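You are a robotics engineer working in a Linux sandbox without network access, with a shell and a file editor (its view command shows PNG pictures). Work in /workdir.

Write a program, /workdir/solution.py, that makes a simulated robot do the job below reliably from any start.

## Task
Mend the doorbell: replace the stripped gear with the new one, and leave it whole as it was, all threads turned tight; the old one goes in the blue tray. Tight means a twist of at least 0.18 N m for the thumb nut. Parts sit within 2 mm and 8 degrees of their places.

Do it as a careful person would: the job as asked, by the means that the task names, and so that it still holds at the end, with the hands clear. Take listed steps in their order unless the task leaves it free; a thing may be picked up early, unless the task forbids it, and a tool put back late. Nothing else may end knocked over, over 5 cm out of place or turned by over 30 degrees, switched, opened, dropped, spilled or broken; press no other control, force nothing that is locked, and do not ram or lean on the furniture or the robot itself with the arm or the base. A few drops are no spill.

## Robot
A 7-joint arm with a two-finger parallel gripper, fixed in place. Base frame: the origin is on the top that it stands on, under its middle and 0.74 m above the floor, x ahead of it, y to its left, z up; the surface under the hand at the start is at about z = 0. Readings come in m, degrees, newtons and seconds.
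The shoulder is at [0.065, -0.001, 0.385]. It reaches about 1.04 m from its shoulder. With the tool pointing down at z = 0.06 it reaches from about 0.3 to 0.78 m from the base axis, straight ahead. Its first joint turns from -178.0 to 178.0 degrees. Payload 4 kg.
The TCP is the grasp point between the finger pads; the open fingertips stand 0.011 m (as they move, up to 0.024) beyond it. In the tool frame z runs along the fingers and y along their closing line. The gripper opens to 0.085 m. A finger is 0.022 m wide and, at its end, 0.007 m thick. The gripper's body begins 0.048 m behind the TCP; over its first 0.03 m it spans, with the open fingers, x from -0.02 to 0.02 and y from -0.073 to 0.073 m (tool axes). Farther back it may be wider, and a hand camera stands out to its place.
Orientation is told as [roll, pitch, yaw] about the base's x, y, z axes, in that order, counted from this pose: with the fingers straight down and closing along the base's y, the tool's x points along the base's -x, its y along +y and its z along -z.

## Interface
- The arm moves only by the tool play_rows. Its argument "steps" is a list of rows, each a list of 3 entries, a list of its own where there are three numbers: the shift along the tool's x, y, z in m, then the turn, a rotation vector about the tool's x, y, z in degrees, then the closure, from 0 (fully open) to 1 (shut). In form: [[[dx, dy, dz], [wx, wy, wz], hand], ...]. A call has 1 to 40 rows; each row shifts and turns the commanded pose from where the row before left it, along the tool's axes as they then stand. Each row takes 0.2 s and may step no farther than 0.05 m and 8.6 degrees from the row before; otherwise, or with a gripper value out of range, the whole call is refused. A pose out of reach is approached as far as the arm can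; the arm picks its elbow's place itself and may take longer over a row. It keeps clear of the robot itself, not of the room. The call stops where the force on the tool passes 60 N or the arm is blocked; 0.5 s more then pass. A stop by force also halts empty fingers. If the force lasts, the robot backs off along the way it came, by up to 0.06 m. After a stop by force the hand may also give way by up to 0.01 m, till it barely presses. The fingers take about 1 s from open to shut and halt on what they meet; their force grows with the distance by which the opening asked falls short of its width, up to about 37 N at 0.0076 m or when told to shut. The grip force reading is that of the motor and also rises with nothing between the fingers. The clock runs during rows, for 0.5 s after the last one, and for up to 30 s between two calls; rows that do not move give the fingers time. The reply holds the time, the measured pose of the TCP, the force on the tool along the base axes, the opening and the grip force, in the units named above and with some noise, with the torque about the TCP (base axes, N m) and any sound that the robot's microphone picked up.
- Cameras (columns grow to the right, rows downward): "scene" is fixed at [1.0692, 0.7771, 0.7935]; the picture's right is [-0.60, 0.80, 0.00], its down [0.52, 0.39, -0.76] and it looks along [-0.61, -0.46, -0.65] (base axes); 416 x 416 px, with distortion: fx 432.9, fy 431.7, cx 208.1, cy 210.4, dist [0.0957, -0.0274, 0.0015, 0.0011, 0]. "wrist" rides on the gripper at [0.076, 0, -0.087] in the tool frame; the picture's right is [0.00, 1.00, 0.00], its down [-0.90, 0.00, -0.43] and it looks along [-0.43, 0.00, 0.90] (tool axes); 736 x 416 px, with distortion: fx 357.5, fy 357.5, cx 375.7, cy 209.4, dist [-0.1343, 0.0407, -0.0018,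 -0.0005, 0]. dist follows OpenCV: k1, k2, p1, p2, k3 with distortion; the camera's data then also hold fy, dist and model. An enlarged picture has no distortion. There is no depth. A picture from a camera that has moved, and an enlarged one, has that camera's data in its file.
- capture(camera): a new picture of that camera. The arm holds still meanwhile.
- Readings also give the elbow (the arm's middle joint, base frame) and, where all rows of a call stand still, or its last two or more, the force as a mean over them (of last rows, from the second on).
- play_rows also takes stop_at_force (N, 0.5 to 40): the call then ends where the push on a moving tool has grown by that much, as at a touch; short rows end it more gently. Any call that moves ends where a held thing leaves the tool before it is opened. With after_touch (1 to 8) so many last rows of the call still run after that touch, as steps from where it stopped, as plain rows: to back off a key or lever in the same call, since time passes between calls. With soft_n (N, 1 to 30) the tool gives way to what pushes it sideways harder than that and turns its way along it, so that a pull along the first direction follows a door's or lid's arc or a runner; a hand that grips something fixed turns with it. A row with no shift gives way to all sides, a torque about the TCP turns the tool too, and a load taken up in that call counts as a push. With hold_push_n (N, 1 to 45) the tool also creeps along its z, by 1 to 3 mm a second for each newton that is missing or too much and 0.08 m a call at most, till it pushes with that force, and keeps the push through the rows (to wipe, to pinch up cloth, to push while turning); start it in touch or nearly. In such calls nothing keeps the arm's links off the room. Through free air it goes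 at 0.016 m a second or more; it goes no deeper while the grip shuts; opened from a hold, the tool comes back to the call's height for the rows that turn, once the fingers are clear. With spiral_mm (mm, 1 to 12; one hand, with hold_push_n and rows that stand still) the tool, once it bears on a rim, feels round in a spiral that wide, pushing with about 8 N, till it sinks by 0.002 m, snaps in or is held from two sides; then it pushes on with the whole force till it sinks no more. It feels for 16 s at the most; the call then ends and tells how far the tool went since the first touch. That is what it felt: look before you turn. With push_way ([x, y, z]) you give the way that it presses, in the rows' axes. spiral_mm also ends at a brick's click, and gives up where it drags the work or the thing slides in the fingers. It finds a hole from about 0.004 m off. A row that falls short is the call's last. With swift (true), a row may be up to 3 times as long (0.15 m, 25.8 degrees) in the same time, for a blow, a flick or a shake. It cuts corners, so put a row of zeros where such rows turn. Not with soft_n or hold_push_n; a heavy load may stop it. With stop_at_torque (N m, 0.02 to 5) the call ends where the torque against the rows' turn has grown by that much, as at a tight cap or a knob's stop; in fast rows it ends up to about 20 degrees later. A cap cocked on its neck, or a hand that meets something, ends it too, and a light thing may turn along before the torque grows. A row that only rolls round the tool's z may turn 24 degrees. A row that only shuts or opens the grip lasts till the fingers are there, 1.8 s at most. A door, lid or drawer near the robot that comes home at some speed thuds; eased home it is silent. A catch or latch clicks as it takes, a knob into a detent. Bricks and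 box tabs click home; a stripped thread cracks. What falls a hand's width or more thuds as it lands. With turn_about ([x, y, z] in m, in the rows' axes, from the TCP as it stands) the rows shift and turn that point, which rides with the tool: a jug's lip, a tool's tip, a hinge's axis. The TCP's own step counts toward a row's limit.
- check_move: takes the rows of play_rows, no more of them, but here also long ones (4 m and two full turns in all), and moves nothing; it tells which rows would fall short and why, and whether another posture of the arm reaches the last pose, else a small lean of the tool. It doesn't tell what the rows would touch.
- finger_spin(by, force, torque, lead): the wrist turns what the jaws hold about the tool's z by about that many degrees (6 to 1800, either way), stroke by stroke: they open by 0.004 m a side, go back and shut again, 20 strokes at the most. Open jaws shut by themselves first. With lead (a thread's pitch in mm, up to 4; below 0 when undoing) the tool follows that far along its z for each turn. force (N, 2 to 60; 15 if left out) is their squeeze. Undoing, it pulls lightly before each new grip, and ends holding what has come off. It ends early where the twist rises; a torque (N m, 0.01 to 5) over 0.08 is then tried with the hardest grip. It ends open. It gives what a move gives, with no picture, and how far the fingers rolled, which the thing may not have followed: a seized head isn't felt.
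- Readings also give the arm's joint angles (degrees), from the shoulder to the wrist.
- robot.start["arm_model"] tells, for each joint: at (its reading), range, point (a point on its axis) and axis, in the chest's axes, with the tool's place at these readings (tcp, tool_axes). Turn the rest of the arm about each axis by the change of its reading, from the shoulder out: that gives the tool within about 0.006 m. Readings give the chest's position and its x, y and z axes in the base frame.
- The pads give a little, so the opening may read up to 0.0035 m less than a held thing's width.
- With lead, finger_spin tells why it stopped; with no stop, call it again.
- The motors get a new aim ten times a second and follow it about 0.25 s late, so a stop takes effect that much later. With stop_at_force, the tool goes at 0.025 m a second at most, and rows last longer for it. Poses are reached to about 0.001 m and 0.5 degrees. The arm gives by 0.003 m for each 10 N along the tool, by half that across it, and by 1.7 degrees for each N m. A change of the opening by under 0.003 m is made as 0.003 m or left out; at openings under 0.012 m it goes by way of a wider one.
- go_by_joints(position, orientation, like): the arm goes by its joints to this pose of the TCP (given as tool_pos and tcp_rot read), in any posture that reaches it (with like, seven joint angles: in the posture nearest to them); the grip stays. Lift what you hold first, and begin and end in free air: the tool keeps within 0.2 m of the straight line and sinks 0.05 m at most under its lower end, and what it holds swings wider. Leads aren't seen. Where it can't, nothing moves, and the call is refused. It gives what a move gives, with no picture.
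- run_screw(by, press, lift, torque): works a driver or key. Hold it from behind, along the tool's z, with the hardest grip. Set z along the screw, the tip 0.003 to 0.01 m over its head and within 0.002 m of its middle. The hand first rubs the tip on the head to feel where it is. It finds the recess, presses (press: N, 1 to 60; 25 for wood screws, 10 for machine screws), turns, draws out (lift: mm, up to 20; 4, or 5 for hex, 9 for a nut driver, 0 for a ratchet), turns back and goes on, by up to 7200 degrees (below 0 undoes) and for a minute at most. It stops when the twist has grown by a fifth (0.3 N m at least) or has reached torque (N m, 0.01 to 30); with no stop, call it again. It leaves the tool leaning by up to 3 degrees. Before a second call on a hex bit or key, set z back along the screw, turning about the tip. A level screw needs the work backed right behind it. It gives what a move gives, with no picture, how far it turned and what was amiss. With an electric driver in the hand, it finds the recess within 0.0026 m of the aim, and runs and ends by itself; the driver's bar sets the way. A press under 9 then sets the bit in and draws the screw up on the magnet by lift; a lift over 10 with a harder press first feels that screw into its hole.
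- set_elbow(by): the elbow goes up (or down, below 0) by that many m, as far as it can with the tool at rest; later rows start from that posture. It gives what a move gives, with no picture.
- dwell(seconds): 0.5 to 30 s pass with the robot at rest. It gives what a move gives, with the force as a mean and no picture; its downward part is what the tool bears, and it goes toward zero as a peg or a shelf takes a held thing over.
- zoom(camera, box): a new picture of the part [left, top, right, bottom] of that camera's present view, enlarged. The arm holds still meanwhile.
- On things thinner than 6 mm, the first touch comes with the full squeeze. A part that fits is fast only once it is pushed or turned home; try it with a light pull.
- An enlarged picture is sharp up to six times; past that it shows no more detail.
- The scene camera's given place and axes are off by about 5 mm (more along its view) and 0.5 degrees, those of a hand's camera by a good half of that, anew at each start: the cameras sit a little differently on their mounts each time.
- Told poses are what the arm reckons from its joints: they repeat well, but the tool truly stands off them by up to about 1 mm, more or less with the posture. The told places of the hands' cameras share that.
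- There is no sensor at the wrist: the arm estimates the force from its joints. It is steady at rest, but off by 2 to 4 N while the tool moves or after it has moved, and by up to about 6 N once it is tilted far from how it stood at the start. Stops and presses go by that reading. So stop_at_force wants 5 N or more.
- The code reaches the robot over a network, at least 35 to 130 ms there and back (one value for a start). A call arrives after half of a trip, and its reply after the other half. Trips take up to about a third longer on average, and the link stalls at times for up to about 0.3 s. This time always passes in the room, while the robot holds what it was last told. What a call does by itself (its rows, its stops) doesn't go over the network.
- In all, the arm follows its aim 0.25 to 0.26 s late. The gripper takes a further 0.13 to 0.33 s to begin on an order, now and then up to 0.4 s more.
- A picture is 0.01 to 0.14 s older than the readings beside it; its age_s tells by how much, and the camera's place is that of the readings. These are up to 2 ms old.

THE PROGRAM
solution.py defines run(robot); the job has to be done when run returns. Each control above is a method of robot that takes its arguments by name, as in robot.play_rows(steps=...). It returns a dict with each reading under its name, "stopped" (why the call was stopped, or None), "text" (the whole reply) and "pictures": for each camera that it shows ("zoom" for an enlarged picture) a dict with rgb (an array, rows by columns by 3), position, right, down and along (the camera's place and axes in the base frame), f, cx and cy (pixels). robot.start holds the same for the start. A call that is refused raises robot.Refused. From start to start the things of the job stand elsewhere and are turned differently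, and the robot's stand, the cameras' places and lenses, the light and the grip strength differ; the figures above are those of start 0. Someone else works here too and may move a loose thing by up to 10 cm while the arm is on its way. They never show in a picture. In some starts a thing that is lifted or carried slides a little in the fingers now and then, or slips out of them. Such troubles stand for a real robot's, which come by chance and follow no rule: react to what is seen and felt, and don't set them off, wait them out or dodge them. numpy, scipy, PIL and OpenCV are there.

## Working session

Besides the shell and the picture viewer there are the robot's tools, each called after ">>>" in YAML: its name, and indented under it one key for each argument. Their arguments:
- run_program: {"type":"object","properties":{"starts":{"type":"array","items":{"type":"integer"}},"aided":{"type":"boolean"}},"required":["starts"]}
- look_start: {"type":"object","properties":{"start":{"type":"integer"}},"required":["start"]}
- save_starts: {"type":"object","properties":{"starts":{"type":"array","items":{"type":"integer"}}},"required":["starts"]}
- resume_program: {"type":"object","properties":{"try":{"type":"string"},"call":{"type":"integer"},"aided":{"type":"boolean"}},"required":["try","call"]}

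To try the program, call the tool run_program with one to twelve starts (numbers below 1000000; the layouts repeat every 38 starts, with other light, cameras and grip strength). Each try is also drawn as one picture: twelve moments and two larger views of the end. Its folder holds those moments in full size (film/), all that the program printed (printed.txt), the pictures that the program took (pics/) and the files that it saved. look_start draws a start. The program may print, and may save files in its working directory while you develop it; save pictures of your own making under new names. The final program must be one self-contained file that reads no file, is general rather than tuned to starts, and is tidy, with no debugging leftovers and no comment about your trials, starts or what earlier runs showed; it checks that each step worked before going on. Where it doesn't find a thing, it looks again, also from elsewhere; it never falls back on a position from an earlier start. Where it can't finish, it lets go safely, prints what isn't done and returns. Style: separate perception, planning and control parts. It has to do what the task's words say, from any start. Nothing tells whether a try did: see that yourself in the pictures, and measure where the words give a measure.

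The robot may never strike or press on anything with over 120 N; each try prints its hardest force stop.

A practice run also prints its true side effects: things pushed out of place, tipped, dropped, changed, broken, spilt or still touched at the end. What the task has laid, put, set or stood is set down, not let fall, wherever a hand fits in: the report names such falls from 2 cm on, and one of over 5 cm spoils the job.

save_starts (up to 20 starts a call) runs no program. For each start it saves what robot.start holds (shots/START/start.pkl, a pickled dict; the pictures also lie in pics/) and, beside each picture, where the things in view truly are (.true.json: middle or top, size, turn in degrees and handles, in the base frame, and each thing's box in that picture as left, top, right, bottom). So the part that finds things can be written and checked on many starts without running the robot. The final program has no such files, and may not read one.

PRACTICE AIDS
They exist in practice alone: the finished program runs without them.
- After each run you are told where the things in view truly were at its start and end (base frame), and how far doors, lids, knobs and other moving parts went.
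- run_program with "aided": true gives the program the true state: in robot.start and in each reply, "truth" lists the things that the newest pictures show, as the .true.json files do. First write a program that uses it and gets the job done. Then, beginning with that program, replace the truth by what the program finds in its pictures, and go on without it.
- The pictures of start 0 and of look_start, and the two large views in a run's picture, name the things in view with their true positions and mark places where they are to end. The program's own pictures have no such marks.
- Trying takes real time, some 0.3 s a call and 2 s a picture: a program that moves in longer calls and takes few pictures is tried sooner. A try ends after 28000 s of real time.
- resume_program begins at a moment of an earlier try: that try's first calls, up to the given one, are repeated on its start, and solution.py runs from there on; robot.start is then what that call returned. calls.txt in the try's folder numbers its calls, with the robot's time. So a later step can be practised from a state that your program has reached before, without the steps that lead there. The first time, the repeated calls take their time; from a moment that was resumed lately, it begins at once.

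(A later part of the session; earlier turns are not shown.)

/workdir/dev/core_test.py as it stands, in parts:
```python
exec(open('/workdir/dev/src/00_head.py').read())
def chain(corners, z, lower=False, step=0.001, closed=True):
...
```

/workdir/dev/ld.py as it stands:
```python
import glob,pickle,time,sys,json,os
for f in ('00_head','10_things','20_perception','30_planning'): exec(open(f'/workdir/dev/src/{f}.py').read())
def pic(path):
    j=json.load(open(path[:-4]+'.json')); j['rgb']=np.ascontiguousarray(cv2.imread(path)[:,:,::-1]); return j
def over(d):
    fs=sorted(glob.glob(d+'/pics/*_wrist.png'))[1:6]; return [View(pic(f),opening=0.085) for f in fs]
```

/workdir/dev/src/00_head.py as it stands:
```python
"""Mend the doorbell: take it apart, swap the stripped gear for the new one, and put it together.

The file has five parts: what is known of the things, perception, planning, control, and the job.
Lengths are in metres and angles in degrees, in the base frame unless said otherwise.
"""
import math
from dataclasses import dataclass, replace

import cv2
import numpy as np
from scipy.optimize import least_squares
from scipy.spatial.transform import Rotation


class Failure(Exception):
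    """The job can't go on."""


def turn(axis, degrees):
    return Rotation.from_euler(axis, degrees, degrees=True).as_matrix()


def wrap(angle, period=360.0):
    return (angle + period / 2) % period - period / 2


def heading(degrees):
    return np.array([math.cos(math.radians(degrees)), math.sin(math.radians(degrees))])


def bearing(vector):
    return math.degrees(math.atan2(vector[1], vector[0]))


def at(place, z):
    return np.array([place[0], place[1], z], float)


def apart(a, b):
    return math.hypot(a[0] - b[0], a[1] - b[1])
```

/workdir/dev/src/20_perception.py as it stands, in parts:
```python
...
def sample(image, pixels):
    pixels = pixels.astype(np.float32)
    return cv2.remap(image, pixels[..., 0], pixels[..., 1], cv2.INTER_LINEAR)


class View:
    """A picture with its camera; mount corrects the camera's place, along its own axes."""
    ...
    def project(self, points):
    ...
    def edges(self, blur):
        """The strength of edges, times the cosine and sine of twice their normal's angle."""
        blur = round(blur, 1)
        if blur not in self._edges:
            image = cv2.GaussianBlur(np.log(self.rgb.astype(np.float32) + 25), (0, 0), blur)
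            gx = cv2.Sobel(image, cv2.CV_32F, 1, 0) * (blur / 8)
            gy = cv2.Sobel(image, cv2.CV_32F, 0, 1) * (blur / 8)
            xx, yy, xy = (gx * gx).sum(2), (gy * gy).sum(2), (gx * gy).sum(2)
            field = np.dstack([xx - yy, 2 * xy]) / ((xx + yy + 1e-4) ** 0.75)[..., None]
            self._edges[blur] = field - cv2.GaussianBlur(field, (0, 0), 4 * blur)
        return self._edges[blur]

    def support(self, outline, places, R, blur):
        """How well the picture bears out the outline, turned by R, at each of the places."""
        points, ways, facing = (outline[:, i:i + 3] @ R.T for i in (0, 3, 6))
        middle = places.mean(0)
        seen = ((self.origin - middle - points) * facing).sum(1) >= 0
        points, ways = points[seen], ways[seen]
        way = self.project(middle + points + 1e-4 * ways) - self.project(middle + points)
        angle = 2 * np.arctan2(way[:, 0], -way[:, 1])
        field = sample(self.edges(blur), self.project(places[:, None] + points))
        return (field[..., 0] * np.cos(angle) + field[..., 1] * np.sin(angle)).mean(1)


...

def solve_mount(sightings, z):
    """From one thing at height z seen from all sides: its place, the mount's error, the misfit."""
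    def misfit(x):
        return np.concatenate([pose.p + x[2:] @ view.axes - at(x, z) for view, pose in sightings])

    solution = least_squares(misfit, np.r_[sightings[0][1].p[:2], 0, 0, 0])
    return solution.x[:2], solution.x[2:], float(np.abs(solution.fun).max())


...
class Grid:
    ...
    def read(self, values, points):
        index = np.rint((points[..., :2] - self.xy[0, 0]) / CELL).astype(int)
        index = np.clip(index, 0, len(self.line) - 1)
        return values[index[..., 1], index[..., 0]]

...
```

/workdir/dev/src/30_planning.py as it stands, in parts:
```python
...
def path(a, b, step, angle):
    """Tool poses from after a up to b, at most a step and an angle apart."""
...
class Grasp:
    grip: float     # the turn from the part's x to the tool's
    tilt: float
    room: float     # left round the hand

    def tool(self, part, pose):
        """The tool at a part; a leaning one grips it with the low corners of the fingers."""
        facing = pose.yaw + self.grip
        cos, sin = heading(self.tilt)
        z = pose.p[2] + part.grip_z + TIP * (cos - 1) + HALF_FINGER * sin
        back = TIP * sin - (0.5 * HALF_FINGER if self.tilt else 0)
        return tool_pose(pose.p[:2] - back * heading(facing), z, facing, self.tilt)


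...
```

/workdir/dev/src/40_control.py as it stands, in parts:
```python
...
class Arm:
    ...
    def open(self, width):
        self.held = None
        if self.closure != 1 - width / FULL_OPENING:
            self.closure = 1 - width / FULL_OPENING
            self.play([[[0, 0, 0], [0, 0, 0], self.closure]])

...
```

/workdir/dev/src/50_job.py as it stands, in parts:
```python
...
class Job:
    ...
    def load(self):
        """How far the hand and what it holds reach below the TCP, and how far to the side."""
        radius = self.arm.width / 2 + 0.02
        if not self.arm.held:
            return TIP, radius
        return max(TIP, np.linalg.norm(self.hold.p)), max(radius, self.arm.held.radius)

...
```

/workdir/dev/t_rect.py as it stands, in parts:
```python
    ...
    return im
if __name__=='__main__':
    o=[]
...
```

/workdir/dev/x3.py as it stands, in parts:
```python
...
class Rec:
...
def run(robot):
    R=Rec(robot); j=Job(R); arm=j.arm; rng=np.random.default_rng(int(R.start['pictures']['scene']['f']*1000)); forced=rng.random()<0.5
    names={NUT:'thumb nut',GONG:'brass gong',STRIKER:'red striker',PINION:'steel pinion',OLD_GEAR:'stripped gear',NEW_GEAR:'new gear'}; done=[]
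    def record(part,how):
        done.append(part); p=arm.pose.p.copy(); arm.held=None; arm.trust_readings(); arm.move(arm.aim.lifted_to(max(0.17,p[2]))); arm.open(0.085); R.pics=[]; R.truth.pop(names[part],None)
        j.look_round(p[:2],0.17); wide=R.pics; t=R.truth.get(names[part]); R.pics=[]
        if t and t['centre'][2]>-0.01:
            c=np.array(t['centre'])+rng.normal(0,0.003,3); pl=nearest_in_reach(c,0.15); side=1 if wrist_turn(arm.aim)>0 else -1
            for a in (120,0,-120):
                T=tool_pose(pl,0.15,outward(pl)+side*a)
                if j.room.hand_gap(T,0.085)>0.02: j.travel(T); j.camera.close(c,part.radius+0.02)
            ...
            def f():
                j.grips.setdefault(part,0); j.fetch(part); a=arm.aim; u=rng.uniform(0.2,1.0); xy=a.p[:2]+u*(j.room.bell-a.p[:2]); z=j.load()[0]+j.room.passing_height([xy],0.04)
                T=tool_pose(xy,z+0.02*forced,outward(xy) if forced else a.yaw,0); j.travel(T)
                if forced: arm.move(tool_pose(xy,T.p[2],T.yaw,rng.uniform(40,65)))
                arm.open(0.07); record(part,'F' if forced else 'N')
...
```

View /workdir/dev/a.png

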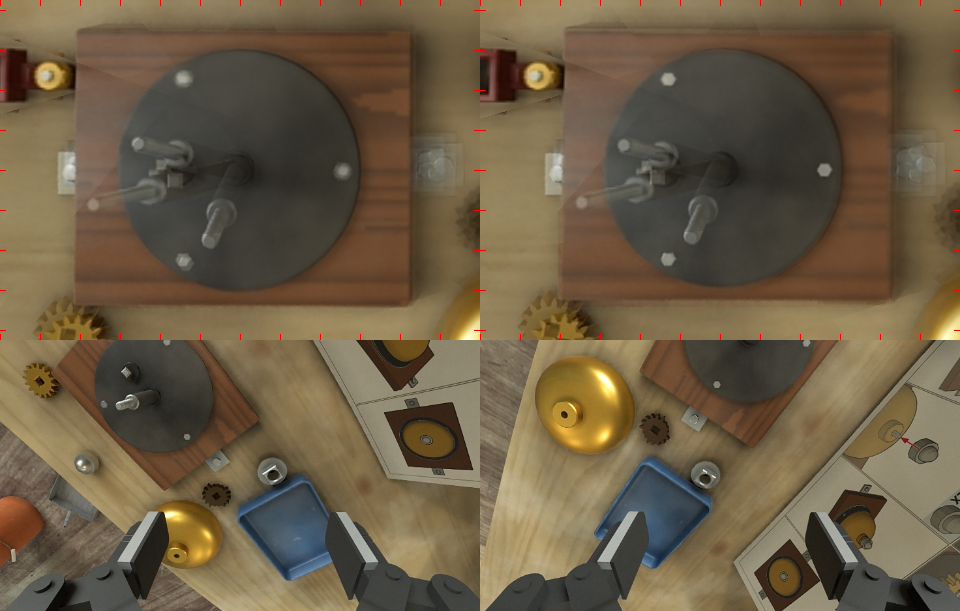

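```bash
cd /workdir && cp -r dev/src dev/src_v1
python3 -c "
import pickle,numpy as np
s=pickle.load(open('shots/0/start.pkl','rb'))['arm_model']
print(s['range']); p=np.array(s['point']); print(np.round(p,3).tolist(), s['tcp']); print(np.round([np.linalg.norm(p[3]-p[1]),np.linalg.norm(p[5]-p[3]),np.linalg.norm(np.array(s['tcp'])-p[5])],3))"
cat > dev/src/10_things.py <<'E'
# ---------------------------------------------------------------------------------------------
# What is known of the things. A thing's origin is the middle of its foot.
# ---------------------------------------------------------------------------------------------

@dataclass(frozen=True, eq=False)
class Pose:
    p: np.ndarray
    R: np.ndarray

    @staticmethod
    def flat(place, z, yaw=0.0):
        return Pose(at(place, z), turn("z", yaw))

    @property
    def yaw(self):
        return bearing(self.R[:, 0])

    @property
    def lean(self):
        """The angle between z and the upward vertical."""
        return between(self.R[:, 2], UP)

    def __matmul__(self, other):
        return Pose(self.p + self.R @ other.p, self.R @ other.R)

    def inverse(self):
        return Pose(-self.R.T @ self.p, self.R.T)

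    def shifted(self, shift):
        return Pose(self.p + shift, self.R)

    def lifted_to(self, z):
        return Pose(at(self.p, z), self.R)

    def place(self, points):
        return self.p + points @ self.R.T


@dataclass(frozen=True)
class Solid:
    """A convex body: a profile of (radius, z) swept round a rectangle with these half sides."""
    profile: tuple
    half: tuple = (0, 0)
    centre: tuple = (0, 0)

    def sides(self):
        """Each stretch of the profile: its two ends and its outward normal."""
        ends = np.array(self.profile)
        for a, b in zip(ends, ends[1:]):
            yield a, b, unit([b[1] - a[1], a[0] - b[0]])

    def distance(self, points):
        off = np.abs(points[..., :2] - self.centre) - self.half
        radius = np.linalg.norm(np.maximum(off, 0), axis=-1) + np.minimum(off.max(-1), 0)
        z = points[..., 2]
        aside = np.max([(radius - a[0]) * n[0] + (z - a[1]) * n[1] for a, _, n in self.sides()], 0)
        beyond = np.maximum(self.profile[0][1] - z, z - self.profile[-1][1])
        inside = np.minimum(np.maximum(aside, beyond), 0)
        return np.hypot(np.maximum(aside, 0), np.maximum(beyond, 0)) + inside

    def hull(self):
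        ways = np.array([heading(angle) for angle in range(5, 360, 10)])
        return np.array([at(self.centre + np.sign(way) * self.half + radius * way, z)
                         for radius, z in self.profile for way in ways])


def disc(radius, low, high, x=0.0):
    return Solid(((radius, low), (radius, high)), centre=(x, 0))


def block(length, width, low, high, x=0.0, y=0.0):
    return Solid(((0, low), (0, high)), (length / 2, width / 2), (x, y))


def chain(corners, z, step=0.001):
    """Points along a closed line of edges, each with the edge's way."""
    corners = np.asarray(corners, float)
    rows = []
    for a, b in zip(corners, np.roll(corners, -1, 0)):
        count = max(1, round(np.linalg.norm(b - a) / step))
        rows += [(*(a + (b - a) * (i + 0.5) / count), z, *unit(b - a), 0) for i in range(count)]
    return np.array(rows)


def polygon(radius, sides, z, step=0.001, x=0.0):
    return chain([radius * heading(360 * i / sides) + (x, 0) for i in range(sides)], z, step)


def ring(radius, z, sides=48, x=0.0):
    return polygon(radius / math.cos(math.pi / sides), sides, z, 1.0, x)


def rectangle(length, width, z, step=0.001):
    return chain(np.array([(1, 1), (-1, 1), (-1, -1), (1, -1)]) * (length / 2, width / 2), z, step)


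def square(side, z, step=0.001):
    return rectangle(side, side, z, step)


def teeth(count, tip, z):
    flank = [(tip - 0.0047, 0.0015), (tip - 0.0023, 0.00135), (tip, 0.00035)]
    tooth = [(x, -y) for x, y in flank] + flank[::-1]
    return chain([turn("z", 360 * i / count)[:2, :2] @ corner
                  for i in range(count) for corner in tooth], z, 0.003)


class Shape:
    """A body made of solids, with its sharp edges and the round solids that show a contour."""

    def __init__(self, solids, edges=(), rounded=()):
        self.solids = (*solids, *rounded)
        self.edges = np.vstack([np.empty((0, 6)), *edges])
        self.bands = np.array([(*(a + (b - a) * t), *normal) for solid in rounded
                               for a, b, normal in solid.sides()
                               for t in np.arange(0.0005, math.dist(a, b), 0.001) / math.dist(a, b)])
        self.hull = np.vstack([solid.hull() for solid in self.solids])
        self.middle = (self.hull.min(0) + self.hull.max(0)) / 2
        self.radius = np.linalg.norm(self.hull - self.middle, axis=1).max()
        self._outlines = {}

    def distance(self, points):
        return np.min([solid.distance(points) for solid in self.solids], axis=0)

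    def contour(self, eye):
        """The points at which the line of sight grazes the round solids, with the contour's way."""
        radius, z, out, up = self.bands.reshape(-1, 4).T
        cos = (out * radius + up * (z - eye[2])) / (out * max(math.hypot(*eye[:2]), 1e-6))
        rows = []
        for side in (1, -1):
            angle = math.atan2(eye[1], eye[0]) + side * np.arccos(np.clip(cos, -1, 1))
            x, y = np.cos(angle), np.sin(angle)
            points = np.stack([radius * x, radius * y, z], -1)
            ways = np.cross(np.stack([out * x, out * y, up], -1), unit(eye - points))
            rows.append(np.hstack([points, ways])[np.abs(cos) < 1])
        return np.vstack(rows)

    def outline(self, eye):
        """The points and ways of the edges that are seen from a place in the body's own frame."""
        key = tuple(np.rint(eye / 0.015))
        if key not in self._outlines:
            eye = 0.015 * np.array(key)
            rows = np.vstack([self.edges, self.contour(eye)])
            depths = 0.001 * 1.6 ** np.arange(1, 9)[:, None, None]
            rays = rows[:, :3] + depths * unit(eye - rows[:, :3])
            self._outlines[key] = rows[self.distance(rays).min(0) > -0.0002]
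        return self._outlines[key]


@dataclass(frozen=True)
class Band:
    """Where the fingers take a part; heights count from the end that points away from the hand."""
    tip: float              # the fingertips come down to this height
    width: float            # between the fingers
    flipped: bool = False   # for a hand that comes from the part's underside


@dataclass(frozen=True, eq=False)
class Part:
    name: str
    shape: Shape
    colour: str
    symmetry: float     # the shape repeats after this turn
    grips: tuple        # turns from the part's x to the tool's x at which it can be gripped
    bands: tuple
    opening: float      # of the fingers on their way to it and from it
    seat_z: float       # of its foot, in the whole bell
    clear_z: float      # of its foot, just free of what it is put on

    @property
    def height(self):
        return 2 * self.shape.middle[2]

    @property
    def radius(self):
        return np.hypot(*self.shape.hull[:, :2].T).max()

    def middle(self, pose):
        return pose.place(self.shape.middle)

    def lowest(self, pose):
        return pose.place(self.shape.hull)[:, 2].min()


NUT_SHAPE = Shape(
    [],
    [polygon(0.013, 12, 0.014), polygon(0.013, 12, 0.004), ring(0.008, 0, 32), ring(0.004, 0, 16)],
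    [disc(0.008, 0, 0.004), disc(0.0125, 0.004, 0.014),
     Solid(((0.0088, 0.014), (0.0088, 0.017), (0.008, 0.0195), (0.0055, 0.023), (0.002, 0.0249)))])
GONG_SHAPE = Shape(
    [],
    [ring(0.012, 0.046), ring(0.013, 0.045), ring(0.013, 0.036), ring(0.0032, 0.046, 16),
     ring(0.0525, 0, 72)],
    [Solid(((0.013, 0.036), (0.013, 0.045), (0.012, 0.046))),
     Solid(((0.0525, 0), (0.052, 0.008), (0.0485, 0.017), (0.042, 0.025), (0.03, 0.032),
            (0.013, 0.036)))])
STRIKER_SHAPE = Shape(
    [block(0.028, 0.028, 0.0012, 0.0088), block(0.0766, 0.014, 0, 0.0025),
     *(disc(0.008, 0.0025, 0.0075, x) for x in (-0.034, 0.034)), disc(0.001, 0, 0.01)],
    [square(0.028, 0.0093), square(0.028, 0.0007), square(0.0212, 0.01), square(0.0212, 0),
     square(0.0186, 0.0088), square(0.0186, 0.0012),
     *(ring(r, z, sides, x) for x in (-0.034, 0.034) for r, z, sides in
       ((0.003, 0.009, 16), (0.008, 0.007, 32))),
     [row for row in rectangle(0.0766, 0.014, 0.0005, 0.0015) if abs(row[0]) > 0.015]])
PINION_SHAPE = Shape(
    [disc(0.0115, 0, 0.0095), block(0.018, 0.018, 0.013, 0.022), block(0.016, 0.016, 0.022, 0.023),
     disc(0.0136, 0.004, 0.005)],
    [ring(0.017, 0.0127, 72), ring(0.017, 0.0096, 72), ring(0.00745, 0.023), ring(0.00745, 0),
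     square(0.018, 0.022), square(0.016, 0.023), square(0.018, 0.013), teeth(12, 0.0136, 0)],
    [disc(0.017, 0.0096, 0.0127)])
GEAR_SHAPE = Shape(
    [disc(0.018, 0.001, 0.007), disc(0.013, 0, 0.008)],
    [teeth(16, 0.018, z) for z in (0, 0.008)] + [square(0.0096, z, 0.0008) for z in (0, 0.008)]
    + [square(0.0074, z, 0.0008) for z in (0.001, 0.007)])

ANY_WAY = tuple(range(0, 360, 15))
NUT = Part("thumb nut", NUT_SHAPE, "steel", 30, ANY_WAY,
           (Band(0.0033, 0.026), Band(0.009, 0.026, True)), 0.038, 0.082, 0.0915)
GONG = Part("gong", GONG_SHAPE, "brass", 0, ANY_WAY,
            (Band(0.0377, 0.026),), 0.042, 0.036, 0.0915)
STRIKER = Part("striker", STRIKER_SHAPE, "red", 180, (0, 180),
               (Band(0.0025, 0.028), Band(0.0025, 0.028, True)), 0.042, 0.040, 0.0915)
PINION = Part("pinion", PINION_SHAPE, "steel", 90, (0, 90, 180, 270),
              (Band(0.015, 0.018), Band(0.015, 0.027, True)), 0.033, 0.027, 0.0915)
NEW_GEAR = Part("new gear", GEAR_SHAPE, "brass", 90, tuple(11.25 * i for i in range(1, 32, 2)),
                (Band(0.001, 0.0355),), 0.049, 0.027, 0.037)
OLD_GEAR = replace(NEW_GEAR, name="stripped gear", colour="brown")

BOARD_TOP, PLATE_TOP, POST_TOP = 0.019, 0.024, 0.092
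BASE = Shape(
    [block(0.168, 0.136, 0, BOARD_TOP), block(0.222, 0.022, 0, 0.006), disc(0.059, 0, PLATE_TOP),
     disc(0.007, 0, 0.072), disc(0.003, 0, POST_TOP)],
    [rectangle(0.168, 0.136, BOARD_TOP, 0.003)])
SPINDLE = Shape([block(0.007, 0.007, 0, 0.036)])
GEAR_DISTANCE = 0.029           # from the post to the spindle
PITCH = 0.001                   # of the nut's thread
THREAD_TURN = 6 * 360 + 9       # from tight to free

TRAY_SIZE = (0.14, 0.10)
TRAY_FLOOR, TRAY_RIM = 0.004, 0.025
TRAY = Shape([block(*TRAY_SIZE, 0, TRAY_FLOOR),
              *(block(0.008, TRAY_SIZE[1], 0, TRAY_RIM, x=x) for x in (-0.067, 0.067)),
              *(block(TRAY_SIZE[0], 0.008, 0, TRAY_RIM, y=y) for y in (-0.047, 0.047))])

SHEET_WIDTH, SHEET_HEIGHT = 0.42, 0.265     # the leaflet, which leans back on a stand
SHEET_LEAN, SHEET_DEPTH = 0.134, 0.195


E
python3 - <<'E'
s=open('/workdir/dev/src/00_head.py').read()
s=s.replace('''class Failure(Exception):''','''UP = np.array([0.0, 0.0, 1.0])


class Failure(Exception):''').replace("from scipy.spatial.transform import Rotation\n\n\nUP","from scipy.spatial.transform import Rotation\n\nUP")
s=s.replace('''def wrap(angle''','''def turn_about(axis, degrees):
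    return Rotation.from_rotvec(degrees * np.asarray(axis, float), degrees=True).as_matrix()


def unit(vectors):
    return np.asarray(vectors) / np.linalg.norm(vectors, axis=-1, keepdims=True)


def between(a, b):
    """The angle between two unit vectors."""
    return math.degrees(math.acos(max(-1.0, min(1.0, float(a @ b)))))


def wrap(angle''')
open('/workdir/dev/src/00_head.py','w').write(s)

s=open('/workdir/dev/src/20_perception.py').read()
a=s.index("    def support(self"); b=s.index("def solve_mount")
s=s[:a]+'''    def support(self, shape, places, R, step):
        """How well the picture bears out the shape, turned by R, with its middle at each place."""
        middle = places.mean(0)
        rows = shape.outline((self.origin - middle) @ R + shape.middle)
        rows = rows[::max(1, round(len(rows) * step / 0.3))]
        points, ways = (rows[:, :3] - shape.middle) @ R.T, rows[:, 3:] @ R.T
        way = self.project(middle + points + 1e-4 * ways) - self.project(middle + points)
        angle = 2 * np.arctan2(way[:, 0], -way[:, 1])
        pixels = max(step, 0.00025) * self.focal[0] / np.linalg.norm(middle - self.origin)
        field = sample(self.edges(0.6 * pixels), self.project(places[:, None] + points))
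        return (field[..., 0] * np.cos(angle) + field[..., 1] * np.sin(angle)).mean(1)


def steps(span, step):
    count = math.ceil(span / step - 1e-6)
    return np.arange(-count, count + 1) * step


class Matcher:
    """Lays a shape on the edges of some views. Its poses are those of the shape's middle.

    The shape is free to shift sideways, to rise along a way, and to turn about its own z and
    about hinges, which are ways in the base frame.
    """

    def __init__(self, views, shape, upward=None, spins=False, hinges=()):
        self.views, self.shape = views, shape
        self.upward, self.spins, self.hinges = upward, spins, hinges
        self.lever = np.percentile(np.hypot(*shape.edges[:, :2].T), 75)

    def angle(self, step):
        return math.degrees(step / self.lever)

    def places(self, middle, step, shift, rise):
        sideways = np.stack(np.meshgrid(steps(shift, step), steps(shift, step), [0]), -1)
        if self.upward is None:
            return middle + sideways.reshape(-1, 3)
        upward = steps(rise / self.upward[2], step)[:, None] * self.upward
        return middle + (sideways.reshape(-1, 1, 3) + upward).reshape(-1, 3)

    def turns(self, R, angle, spin, tilt):
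        turns = [R @ turn("z", a) for a in steps(spin * self.spins, angle)]
        for hinge in self.hinges:
            turns = [turn_about(hinge, a) @ R for a in steps(tilt, 2 * angle) for R in turns]
        return turns

    def scan(self, places, turns, step, each=1):
        """Scores with their poses, best first, with so many for each of the turns."""
        found = []
        for R in turns:
            scores = np.mean([view.support(self.shape, places, R, step) for view in self.views], 0)
            found += [(float(scores[i]), Pose(places[i], R)) for i in np.argsort(-scores)[:each]]
        return sorted(found, key=lambda entry: -entry[0])

    def distinct(self, found, step, most):
        poses = []
        for _, pose in found:
            if not any(np.linalg.norm(pose.p - other.p) < 2.5 * step
                       and np.abs(pose.R - other.R).max() * self.lever < 2.5 * step
                       for other in poses):
                poses.append(pose)
            if len(poses) == most:
                break
        return poses

    def climb(self, pose, step):
        """Moves a pose uphill, a freedom at a time."""
        rise = 0 if self.upward is None else 2 * step * self.upward[2]
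        axes = [*self.hinges, *([None] if self.spins else [])]
        for axis in axes * (2 if len(axes) > 1 else 1) or [np.zeros(3)]:
            turns = [turn_about(pose.R[:, 2] if axis is None else axis, a) @ pose.R
                     for a in (steps(2, 1) * self.angle(step) if axes else [0])]
            score, pose = self.scan(self.places(pose.p, step, 2 * step, rise), turns, step)[0]
        return score, pose

    def best(self, found, step, most):
        """Refines the best of what a scan with this step found; gives the foot's pose and score."""
        while step > 0.00008:
            poses = self.distinct(found, step, most)
            step, most = step / 2, max(1, most // 2)
            found = sorted((self.climb(pose, step) for pose in poses), key=lambda entry: -entry[0])
        score, pose = found[0]
        return Pose(pose.place(-self.shape.middle), pose.R), score


def fit(view, shape, guess, shift, spin=0.0, rise=0.0, tilt=0.0, hinges=()):
    """The pose near guess at which the shape lies best on the picture's edges, and its score.

    It may lie off by shift to the side, by rise in height, by spin about its own z, and by tilt
    about each of the hinges.
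    """
    middle = guess.place(shape.middle)
    ray = middle - view.origin
    matcher = Matcher([view], shape, 4 * ray / ray[2] if rise else None, spin > 0, hinges)
    step = min(0.0015, max(0.0007, shift / 16))
    found = matcher.scan(matcher.places(middle, step, shift, rise),
                         matcher.turns(guess.R, matcher.angle(step), spin, tilt), step, 8)
    return matcher.best(found, step, 8)


def attitudes(part, angle):
    """Turns that cover, so far apart, all the ways in which a part may have come to rest."""
    leans = np.linspace(0, 180, math.ceil(180 / angle) + 1)
    if part.shape is GEAR_SHAPE:
        leans, rolls = leans[leans < 95], (0, 11.25)
    elif part is STRIKER:
        leans, rolls = leans[np.abs(leans - 90) > 45], np.arange(0, 180, angle)
    else:
        rolls = (0, 30, 60) if part is PINION else (0,)
    return [turn_about(at(heading(way), 0), lean) @ turn("z", roll) for lean in leans
            for way in np.linspace(0, 360, max(1, round(360 * heading(lean)[1] / angle)), False)
            for roll in rolls]


def locate(views, part, middle, shift=0.01):
    """The pose and score of a part that lies in any way with its middle near a point."""
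    step = 0.0025 if part.radius > 0.03 else 0.002
    matcher = Matcher(views, part.shape, 1.5 * UP, part.symmetry > 0, np.eye(3)[:2])
    found = matcher.scan(matcher.places(middle, step, shift, shift),
                         attitudes(part, 10 if part.radius > 0.03 else 14), step, 2)
    pose, score = matcher.best(found, step, 24)
    if part.shape is GEAR_SHAPE:
        R = pose.R if pose.lean < 90 else pose.R @ turn("x", 180)
        found = matcher.scan(part.middle(pose)[None], [R @ turn("z", 22.5 * i) for i in range(4)], 0)
        pose, score = matcher.best(found, 0.0002, 1)
    return pose, score


'''+s[b:]
s=s.replace('''        blur = round(blur, 1)
''','''        blur = round(1.25 ** round(math.log(max(blur, 1), 1.25)), 1)
''')
open('/workdir/dev/src/20_perception.py','w').write(s)
E
cat > dev/t_loc.py <<'E'
import sys; sys.path.insert(0,'dev')
from ld import *
from multiprocessing import Pool
cv2.setNumThreads(1)
P={p.name:p for p in (NUT,GONG,STRIKER,PINION,NEW_GEAR,OLD_GEAR)}
def draw(V,part,pose,size=200):
    im=V.rgb[:,:,::-1].copy(); rows=part.shape.outline((V.origin-pose.p)@pose.R)
    for u,v in V.project(pose.place(rows[:,:3])): cv2.circle(im,(int(round(u)),int(round(v))),1,(0,255,0),-1)
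    u=int(np.clip(V.project(part.middle(pose))[0],208,528)); return cv2.resize(im[:,u-208:u+208],(size,size),interpolation=cv2.INTER_AREA)
def one(f):
    d=pickle.load(open(f,'rb')); t=d['t']; part=P[d['name']]
    if not t or len(d['close'])<2: return None
    V=[View(p,d['mount']) for p in d['close']]; rng=np.random.default_rng(len(f)+int(f[-5])); c=np.array(t['centre'])+rng.uniform(-0.007,0.007,3)
    t0=time.time(); pose,score=locate(V,part,c); e=np.linalg.norm(part.middle(pose)-t['centre'])*1e3
    tl=t['tilt'] if part.shape is not GEAR_SHAPE else min(t['tilt'],180-t['tilt'])
    im=draw(V[0],part,pose); cv2.putText(im,f"{f[14:16]}/{f[-5]} {score:.2f} {pose.lean:.0f}/{tl}",(2,14),0,0.5,(0,255,255),1)
    return f[14:16]+'/'+f[-5],part.name.split()[-1],len(V),score,e,pose.lean,tl,time.time()-t0,im
if __name__=='__main__':
    fs=sorted(glob.glob(sys.argv[1]+'/drop_*.pkl'))
    if len(sys.argv)>2: fs=[f for f in fs if sys.argv[2] in pickle.load(open(f,'rb'))['name']]
    rs=[r for r in Pool(2).map(one,fs,1) if r]; rs.sort(key=lambda r:r[1]); bad=[r for r in rs if r[4]>2.5 or abs(r[5]-r[6])>4]
    for n in sorted({r[1] for r in rs}):
        q=[r for r in rs if r[1]==n and not any(r is b for b in bad)]; print(n,len(q),'ok; scores',' '.join(f'{r[3]:.2f}' for r in sorted(q,key=lambda r:r[3])),'cpu %.0f'%max(r[7] for r in rs if r[1]==n))
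    for r in bad: print('BAD %s %s v%d s%.3f e%.1f lean %.0f/%d'%r[:7])
    ims=[r[8] for r in bad+[r for r in rs if r[6]>5 and not any(r is b for b in bad)]][:18]; ims+=[0*ims[0]]*(-len(ims)%6)
    cv2.imwrite('dev/a.png',np.vstack([np.hstack(ims[i:i+6]) for i in range(0,len(ims),6)]))
E
sed -i "s/for f in ('00_head','10_things','20_perception','30_planning')/for f in ('00_head','10_things','20_perception','30_planning')[:int(os.environ.get('N',4))]/" dev/ld.py
time N=3 OMP_NUM_THREADS=1 python dev/t_loc.py 'runs/022_start*'
```

```text
[[-175.0, 175.0], [-126.0, 126.0], [-175.0, 175.0], [2.0, 145.0], [-175.0, 175.0], [-117.0, 117.0], [-175.0, 175.0]]
[[0.06, 0.0, -0.128], [0.065, -0.001, 0.0], [0.085, 0.074, 0.196], [0.092, 0.15, 0.392], [0.102, 0.347, 0.322], [0.11, 0.446, 0.287], [0.11, 0.446, 0.119]] [0.1095, 0.4462, -0.0229]
[0.421 0.314 0.31 ]
gear 9 ok; scores 0.10 0.13 0.13 0.16 0.19 0.19 0.20 0.21 0.25 cpu 15
gong 7 ok; scores 0.11 0.12 0.13 0.15 0.16 0.17 0.17 cpu 8
nut 5 ok; scores 0.16 0.16 0.20 0.20 0.24 cpu 12
pinion 5 ok; scores 0.09 0.14 0.14 0.14 0.19 cpu 32
striker 5 ok; scores 0.13 0.14 0.16 0.16 0.22 cpu 31
BAD 22/1 gear v3 s0.037 e2.3 lean 82/0
BAD 23/1 gear v3 s0.034 e11.3 lean 73/0
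BAD 12/3 nut v3 s0.060 e4.7 lean 48/133
BAD 23/3 nut v3 s0.033 e2.3 lean 28/90
BAD 9//1 nut v3 s0.228 e2.6 lean 1/0
BAD 10/2 pinion v3 s0.137 e1.4 lean 179/0
BAD 19/2 pinion v3 s0.118 e1.6 lean 179/0
BAD 12/4 striker v3 s0.115 e3.1 lean 19/19
real	5m10.076s
user	9m50.227s
sys	0m23.251s
```

View /workdir/dev/a.png

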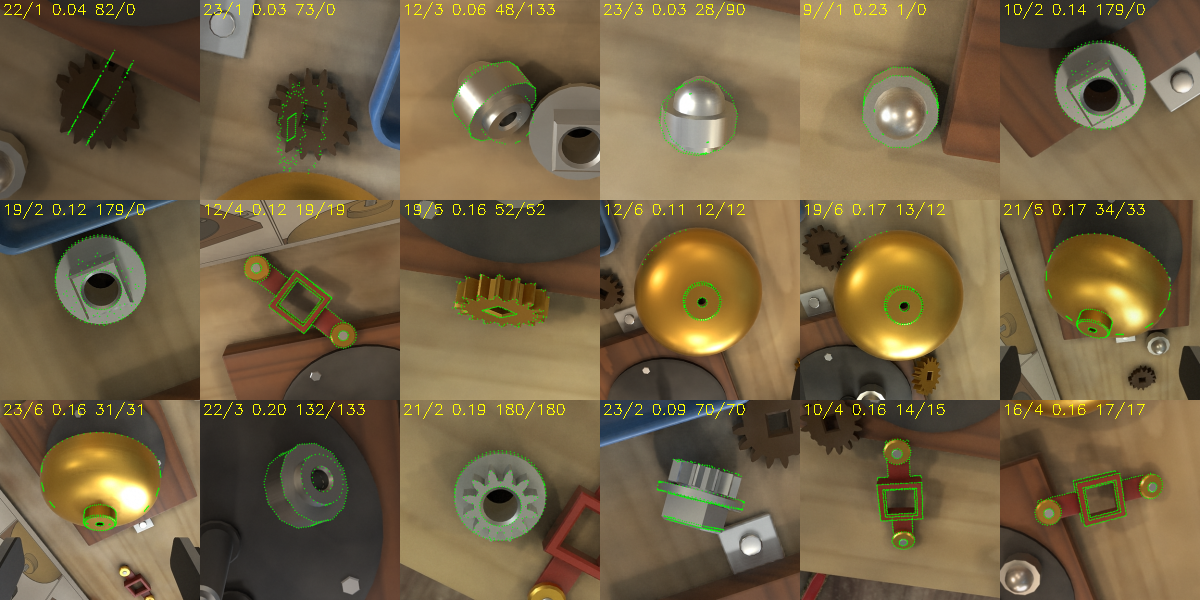

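```bash
cd /workdir && python3 - <<'E'
s=open('/workdir/dev/src/20_perception.py').read()
a=s.index("    def support(self"); b=s.index("def steps(")
s=s[:a]+'''    def support(self, shape, places, R, step):
        """How well the picture bears out the shape, turned by R, with its middle at each place."""
        middle = places.mean(0)
        rows = shape.outline((self.origin - middle) @ R + shape.middle)
        rows = rows[::max(1, round(len(rows) * step / 0.2))]
        points = middle + (rows[:, :3] - shape.middle) @ R.T
        pixels, onward = self.project([points, points + 1e-4 * rows[:, 3:] @ R.T])
        angle = 2 * np.arctan2(onward[:, 0] - pixels[:, 0], pixels[:, 1] - onward[:, 1])
        depths = (places - self.origin) @ self.axes[2]
        centres = self.project(places)
        layout = np.vstack([(pixels - self.project(middle)).ravel(), np.tile(np.eye(2), len(rows))])
        spots = np.float32(np.c_[depths.mean() / depths, centres]) @ np.float32(layout)
        blur = 0.6 * max(step, 0.00025) * self.focal[0] / depths.mean()
        field = cv2.remap(self.edges(blur), spots.reshape(len(places), -1, 2), None, cv2.INTER_LINEAR)
        normals = np.float32(np.c_[np.cos(angle), np.sin(angle)])
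        return field.reshape(len(places), -1) @ normals.ravel() / len(rows)


'''+s[b:]
a=s.index("def attitudes"); b=s.index("def solve_mount")
s=s[:a]+'''def attitudes(part, angle):
    """Turns that cover, so far apart, the ways in which a part may lie; a list for each lean."""
    leans = np.linspace(0, 180, 2 * round(90 / angle) + 1)
    rolls = {STRIKER: np.arange(0, 180, angle), PINION: (0, 22.5, 45, 67.5)}.get(part, (0,))
    if part.shape is GEAR_SHAPE:
        leans, rolls = leans[leans < 91], (0, 7.5, 15)
    if part is STRIKER:
        leans = leans[np.abs(leans - 90) > 45]
    return [[turn_about(at(heading(way), 0), lean) @ turn("z", roll) for roll in rolls
             for way in np.linspace(0, 360, max(1, round(360 * heading(lean)[1] / angle)), False)]
            for lean in leans]


def locate(views, part, middle, shift=0.009):
    """The pose and score of a part that lies in any way with its middle near a point."""
    step, angle = (0.002, 10) if part.radius > 0.03 else (0.0015, 15)
    matcher = Matcher(views, part.shape, 1.5 * UP, part.symmetry > 0, np.eye(3)[:2])
    places = matcher.places(middle, step, shift, shift)
    seeds = [seed for turns in attitudes(part, angle)
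             for seed in matcher.distinct(matcher.scan(places, turns, step, 4), step, 3)]
    pose, score = matcher.best(seeds, step)
    if part.shape is GEAR_SHAPE:
        R = pose.R if pose.lean < 90 else pose.R @ turn("x", 180)
        seeds = [Pose(part.middle(pose), R @ turn("z", 22.5 * i)) for i in range(4)]
        pose, score = matcher.best(seeds, 0.0004)
    return pose, score


'''+s[b:]
a=s.index("    def best(self, found"); b=s.index("def fit(")
s=s[:a]+'''    def best(self, poses, step):
        """Refines what a scan with this step found; gives the foot's best pose and its score."""
        while step > 0.00008:
            step /= 2
            found = sorted((self.climb(pose, step) for pose in poses), key=lambda entry: -entry[0])
            poses = self.distinct(found, step, max(1, len(poses) // 3))
        score, pose = found[0]
        return Pose(pose.place(-self.shape.middle), pose.R), score


'''+s[b:]
s=s.replace("    return matcher.best(found, step, 8)","    return matcher.best(matcher.distinct(found, step, 9), step)")
open('/workdir/dev/src/20_perception.py','w').write(s)
E
sed -i 's/r\[4\]>2.5 or/r[4]>3.5 or/' dev/t_loc.py; time N=3 OMP_NUM_THREADS=1 python dev/t_loc.py 'runs/022_start*'
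```

```text
gear 10 ok; scores 0.10 0.13 0.13 0.16 0.16 0.19 0.19 0.20 0.21 0.27 cpu 4
gong 7 ok; scores 0.11 0.12 0.13 0.15 0.16 0.17 0.17 cpu 4
nut 7 ok; scores 0.06 0.16 0.16 0.20 0.20 0.23 0.24 cpu 4
pinion 7 ok; scores 0.09 0.14 0.14 0.14 0.15 0.18 0.19 cpu 10
striker 6 ok; scores 0.12 0.13 0.14 0.15 0.17 0.22 cpu 12
BAD 12/5 gear v3 s0.124 e3.7 lean 1/0
BAD 23/3 nut v3 s0.046 e6.2 lean 84/90
real	1m42.703s
user	3m20.957s
sys	0m1.816s
```

```bash
cd /workdir && cat > dev/t_tmp.py <<'E'
import sys; sys.path.insert(0,'dev')
from t_loc import *
ims=[]
for f in ('12/drop_5','12/drop_3','23/drop_3','23/drop_2','9/drop_1'):
    d=pickle.load(open(f'runs/022_start{f}.pkl','rb')); part=P[d['name']]; V=[View(p,d['mount']) for p in d['close']]
    pose,score=locate(V,part,np.array(d['t']['centre']))
    print(f,np.round(d['mount']*1e3,1),np.round((part.middle(pose)-d['t']['centre'])*1e3,1),round(score,3),round(pose.lean),round(part.lowest(pose)*1e3,1),[np.round(v.support(part.shape,part.middle(pose)[None],pose.R,0),2)[0] for v in V])
    if f[0]!='9' and f!='23/drop_2': ims.append(np.hstack([draw(v,part,pose,230) for v in V]))
cv2.imwrite('dev/a.png',np.vstack(ims))
E
N=3 python dev/t_tmp.py
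```

```text
12/drop_5 [-0.3  1.9  5.3] [ 0.3 -2.5 -2.9] 0.124 2 -3.3 [np.float32(0.06), np.float32(-0.0), np.float32(0.32)]
12/drop_3 [-0.3  1.9  5.3] [ 1.5 -2.  -1.1] 0.067 133 -1.3 [np.float32(0.17), np.float32(0.02), np.float32(0.01)]
23/drop_3 [ 1.8 -1.4 -6.6] [-0.1  1.1 -3. ] 0.043 96 -2.5 [np.float32(0.06), np.float32(0.03), np.float32(0.04)]
23/drop_2 [ 1.8 -1.4 -6.6] [ 0.   1.2 -0.1] 0.079 110 -0.4 [np.float32(0.14), np.float32(0.04), np.float32(0.06)]
9/drop_1 [-2.1  0.   3.6] [2.  0.2 1.8] 0.228 1 1.2 [np.float32(0.21), np.float32(0.19), np.float32(0.29)]
```

View /workdir/dev/a.png

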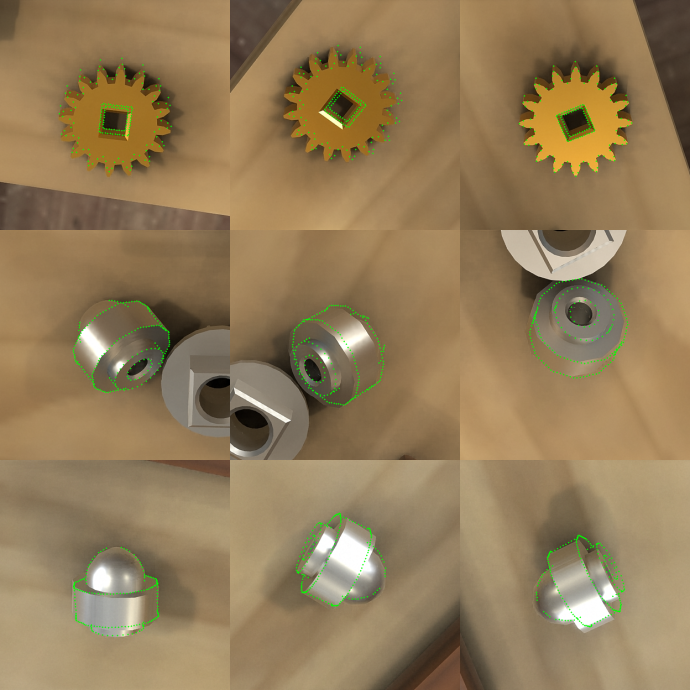

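```bash
cd /workdir && python3 - <<'E'
s=open('/workdir/dev/src/20_perception.py').read()
a=s.index("class Matcher"); b=s.index("def attitudes")
s=s[:a]+'''def lattice(middle, step, shift, upward=UP, rise=0.0):
    """Places round middle: a step apart to the side, and a step times upward apart in height."""
    sideways = np.stack(np.meshgrid(steps(shift, step), steps(shift, step), [0]), -1)
    heights = steps(rise / upward[2], step)[:, None] * upward
    return middle + (sideways.reshape(-1, 1, 3) + heights).reshape(-1, 3)


@dataclass(frozen=True)
class Matcher:
    """Lays a shape on the edges of some views. Its poses are those of the shape's middle.

    The shape is free to shift sideways, and may be free to rise along a way, to spin about its
    own z, and to tilt about hinges, which are ways in the base frame.
    """
    views: list
    shape: Shape
    upward: np.ndarray
    rises: bool
    spins: bool
    hinges: tuple

    def angle(self, step):
        """The turn that moves the shape's edges by about a step."""
        return math.degrees(step / self.shape.lever)

    def scan(self, places, turns, step, each=1):
        """Scores with their poses, best first, with so many for each of the turns."""
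        found = []
        for R in turns:
            scores = np.mean([view.support(self.shape, places, R, step) for view in self.views], 0)
            found += [(float(scores[i]), Pose(places[i], R)) for i in np.argsort(-scores)[:each]]
        return ranked(found)

    def distinct(self, found, step, most):
        poses = []
        for _, pose in found:
            if not any(np.linalg.norm(pose.p - other.p) < 2.5 * step
                       and np.abs(pose.R - other.R).max() * self.shape.lever < 2.5 * step
                       for other in poses):
                poses.append(pose)
            if len(poses) == most:
                break
        return poses

    def climb(self, pose, step):
        """Moves a pose uphill by a few steps; gives its new score and the new pose."""
        def look(pose, axis, angles):
            rise = 2 * step * self.upward[2] * self.rises
            turns = [turn_about(axis, angle) @ pose.R for angle in angles]
            return self.scan(lattice(pose.p, step, 2 * step, self.upward, rise), turns, step)[0]

        angles = steps(2, 1) * self.angle(step)
        for _ in range(2 if self.hinges else 1):
            for hinge in self.hinges:
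                _, pose = look(pose, hinge, angles)
            score, pose = look(pose, pose.R[:, 2], angles if self.spins else [0])
        return score, pose

    def aligned(self, pose, step):
        """The matcher with each camera shifted a little, so that all views agree on the pose."""
        places = lattice(pose.p, step, 0.003)
        views = [copy.copy(view) for view in self.views]
        for view in views:
            best = places[view.support(self.shape, places, pose.R, step).argmax()]
            view.origin = view.origin + pose.p - best
        return replace(self, views=views)

    def foot(self, pose):
        return Pose(pose.place(-self.shape.middle), pose.R)


def ranked(found):
    return sorted(found, key=lambda entry: -entry[0])


def fit(view, shape, guess, shift, spin=0.0, rise=0.0, tilt=0.0, hinges=()):
    """The pose near guess at which the shape lies best on the picture's edges, and its score.

    It may lie off by shift to the side, by rise in height, by spin about its own z, and by tilt
    about each of the hinges.
    """
    middle = guess.place(shape.middle)
    ray = middle - view.origin
    matcher = Matcher([view], shape, 4 * ray / ray[2], rise > 0, spin > 0, tuple(hinges))
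    step = min(0.0015, max(0.0007, shift / 16))
    turns = [guess.R @ turn("z", angle) for angle in steps(spin, matcher.angle(step))]
    for hinge in hinges:
        turns = [turn_about(hinge, angle) @ R
                 for angle in steps(tilt, 2 * matcher.angle(step)) for R in turns]
    found = matcher.scan(lattice(middle, step, shift, matcher.upward, rise), turns, step, 8)
    for most in (9, 3, 1, 1):
        poses = matcher.distinct(found, step, most)
        step /= 2
        found = ranked(matcher.climb(pose, step) for pose in poses)
    score, pose = found[0]
    return matcher.foot(pose), score


'''+s[b:]
a=s.index("def locate"); b=s.index("def solve_mount")
s=s[:a]+'''def locate(views, part, middle):
    """The pose and score of a part that lies in any way with its middle near a point."""
    step, angle = (0.002, 10) if part.radius > 0.03 else (0.0015, 15)
    matcher = Matcher(views, part.shape, 1.5 * UP, True, part.symmetry > 0, tuple(np.eye(3)[:2]))
    places = lattice(middle, step, 6 * step, matcher.upward, 6 * step)
    seeds = [seed for turns in attitudes(part, angle)
             for seed in matcher.distinct(matcher.scan(places, turns, step, 4), step, 3)]
    seeds = matcher.distinct(ranked(matcher.climb(seed, step / 2) for seed in seeds), step, 10)

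    def polish(pose):
        for fine in (0.0008, 0.0005, 0.0003, 0.0002):
            score, pose = matcher.aligned(pose, fine).climb(pose, fine)
        return score, pose

    score, pose = ranked(map(polish, seeds))[0]
    if part.shape is GEAR_SHAPE:    # it is the same on both faces; its hole tells its turn
        R = pose.R if pose.lean < 90 else pose.R @ turn("x", 180)
        score, pose = ranked(polish(Pose(pose.p, R @ turn("z", 22.5 * i))) for i in range(4))[0]
    return matcher.foot(pose), score


'''+s[b:]
open('/workdir/dev/src/20_perception.py','w').write(s)
s=open('/workdir/dev/src/10_things.py').read()
s=s.replace('''        self._outlines = {}
''','''        self._outlines = {}

    @property
    def lever(self):
        """How far most edges lie from the axis."""
        return np.sort(np.hypot(*self.edges[:, :2].T))[3 * len(self.edges) // 4]
''')
open('/workdir/dev/src/10_things.py','w').write(s)
s=open('/workdir/dev/src/00_head.py').read()
s=s.replace("import math\n","import copy\nimport math\n")
open('/workdir/dev/src/00_head.py','w').write(s)
E
time N=3 OMP_NUM_THREADS=1 python dev/t_loc.py 'runs/022_start*'
cat > dev/t_fit.py <<'E'
# regression of single-view fits on logged runs: new model vs logged result
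import sys; sys.path.insert(0,'dev')
from ld import *
from multiprocessing import Pool
import re
cv2.setNumThreads(1)
P={p.name:p for p in (NUT,GONG,STRIKER,PINION,NEW_GEAR)}
def one(d):
    out=[]; pics=sorted(glob.glob(d+'/pics/*_zoom.png')); fs=sorted(glob.glob(d+'/fit_*.pkl')); calls={int(l.split()[0]):l.split()[2] for l in open(d+'/log.txt') if re.match(r'\d+ zoom',l)}
    for (n,who),pf in zip(calls.items(),pics):
        r=pickle.load(open(f'{d}/fit_{n:03d}.pkl','rb')); part=P[r['name']]
        if r['score']<0.08 or 'measure_nut' in who or 'check_hold' in who: continue
        V=View(pic(pf)); V.origin=r['origin']; t0=time.time(); pose,s=fit(V,part.shape,Pose(*r['guess']),*r['a'],**r['k']); old=Pose(*r['pose'])
        off=Pose(pose.p+(0.02,0.015,0),pose.R); _,s0=fit(V,part.shape,off,0.004,r['a'][1])
        out.append((part.name+('/grip' if 'grip/' in who else ''),r['score'],s,apart(part.middle(pose),part.middle(old))*1e3,abs(wrap(pose.yaw-old.yaw,part.symmetry or 1)),time.time()-t0,s0,f'{d[-7:]}:{n}'))
    return out
if __name__=='__main__':
    rs=sum(Pool(2).map(one,sorted(glob.glob(sys.argv[1])),1),[])
    for n in sorted({r[0] for r in rs}):
        a=np.array([r[1:7] for r in rs if r[0]==n]); print(f'{n:16s}{len(a):3d} old {a[:,0].min():.2f}/{np.median(a[:,0]):.2f} new {a[:,1].min():.2f}/{np.median(a[:,1]):.2f} false {a[:,5].max():.3f} dxy {np.median(a[:,2]):.2f}/{a[:,2].max():.2f} dyaw {a[:,3].max():.1f} cpu {a[:,4].max():.1f}')
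    print([r[7] for r in rs if r[3]>0.6 or r[4]>2])
E
time N=3 OMP_NUM_THREADS=1 python dev/t_fit.py 'runs/016_*'
```

```text
gear 11 ok; scores 0.16 0.18 0.19 0.19 0.19 0.19 0.20 0.25 0.25 0.28 0.33 cpu 5
gong 7 ok; scores 0.13 0.15 0.15 0.16 0.19 0.19 0.19 cpu 5
nut 7 ok; scores 0.15 0.18 0.20 0.22 0.24 0.25 0.31 cpu 5
pinion 7 ok; scores 0.15 0.15 0.15 0.16 0.19 0.20 0.20 cpu 12
striker 6 ok; scores 0.15 0.17 0.17 0.18 0.20 0.22 cpu 17
BAD 23/3 nut v3 s0.084 e6.4 lean 91/90
gong             37 old 0.14/0.23 new 0.10/0.14 false 0.015 dxy 0.04/0.14 dyaw 0.0 cpu 0.2
gong/grip        19 old 0.20/0.23 new 0.12/0.15 false 0.025 dxy 0.00/0.04 dyaw 0.0 cpu 0.2
new gear         70 old 0.18/0.24 new 0.18/0.24 false 0.035 dxy 0.00/0.23 dyaw 0.2 cpu 0.2
new gear/grip    29 old 0.13/0.22 new 0.13/0.22 false 0.050 dxy 0.00/0.13 dyaw 0.1 cpu 0.2
pinion           39 old 0.15/0.20 new 0.14/0.20 false 0.025 dxy 0.05/0.12 dyaw 0.6 cpu 0.3
pinion/grip      20 old 0.12/0.15 new 0.12/0.14 false 0.056 dxy 0.04/0.09 dyaw 0.3 cpu 0.2
striker          38 old 0.14/0.18 new 0.14/0.18 false 0.042 dxy 0.04/0.16 dyaw 0.2 cpu 0.4
striker/grip     19 old 0.09/0.11 new 0.10/0.12 false 0.034 dxy 0.04/0.26 dyaw 0.6 cpu 0.2
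thumb nut        12 old 0.16/0.25 new 0.11/0.19 false 0.040 dxy 0.39/0.48 dyaw 0.8 cpu 0.3
thumb nut/grip    7 old 0.22/0.27 new 0.19/0.23 false 0.066 dxy 0.60/0.68 dyaw 1.2 cpu 0.2
['_start2:230', '_start4:232', '_start7:230']
real	2m14.476s
user	4m24.309s
sys	0m1.652s

real	0m28.635s
user	0m48.243s
sys	0m4.774s
```

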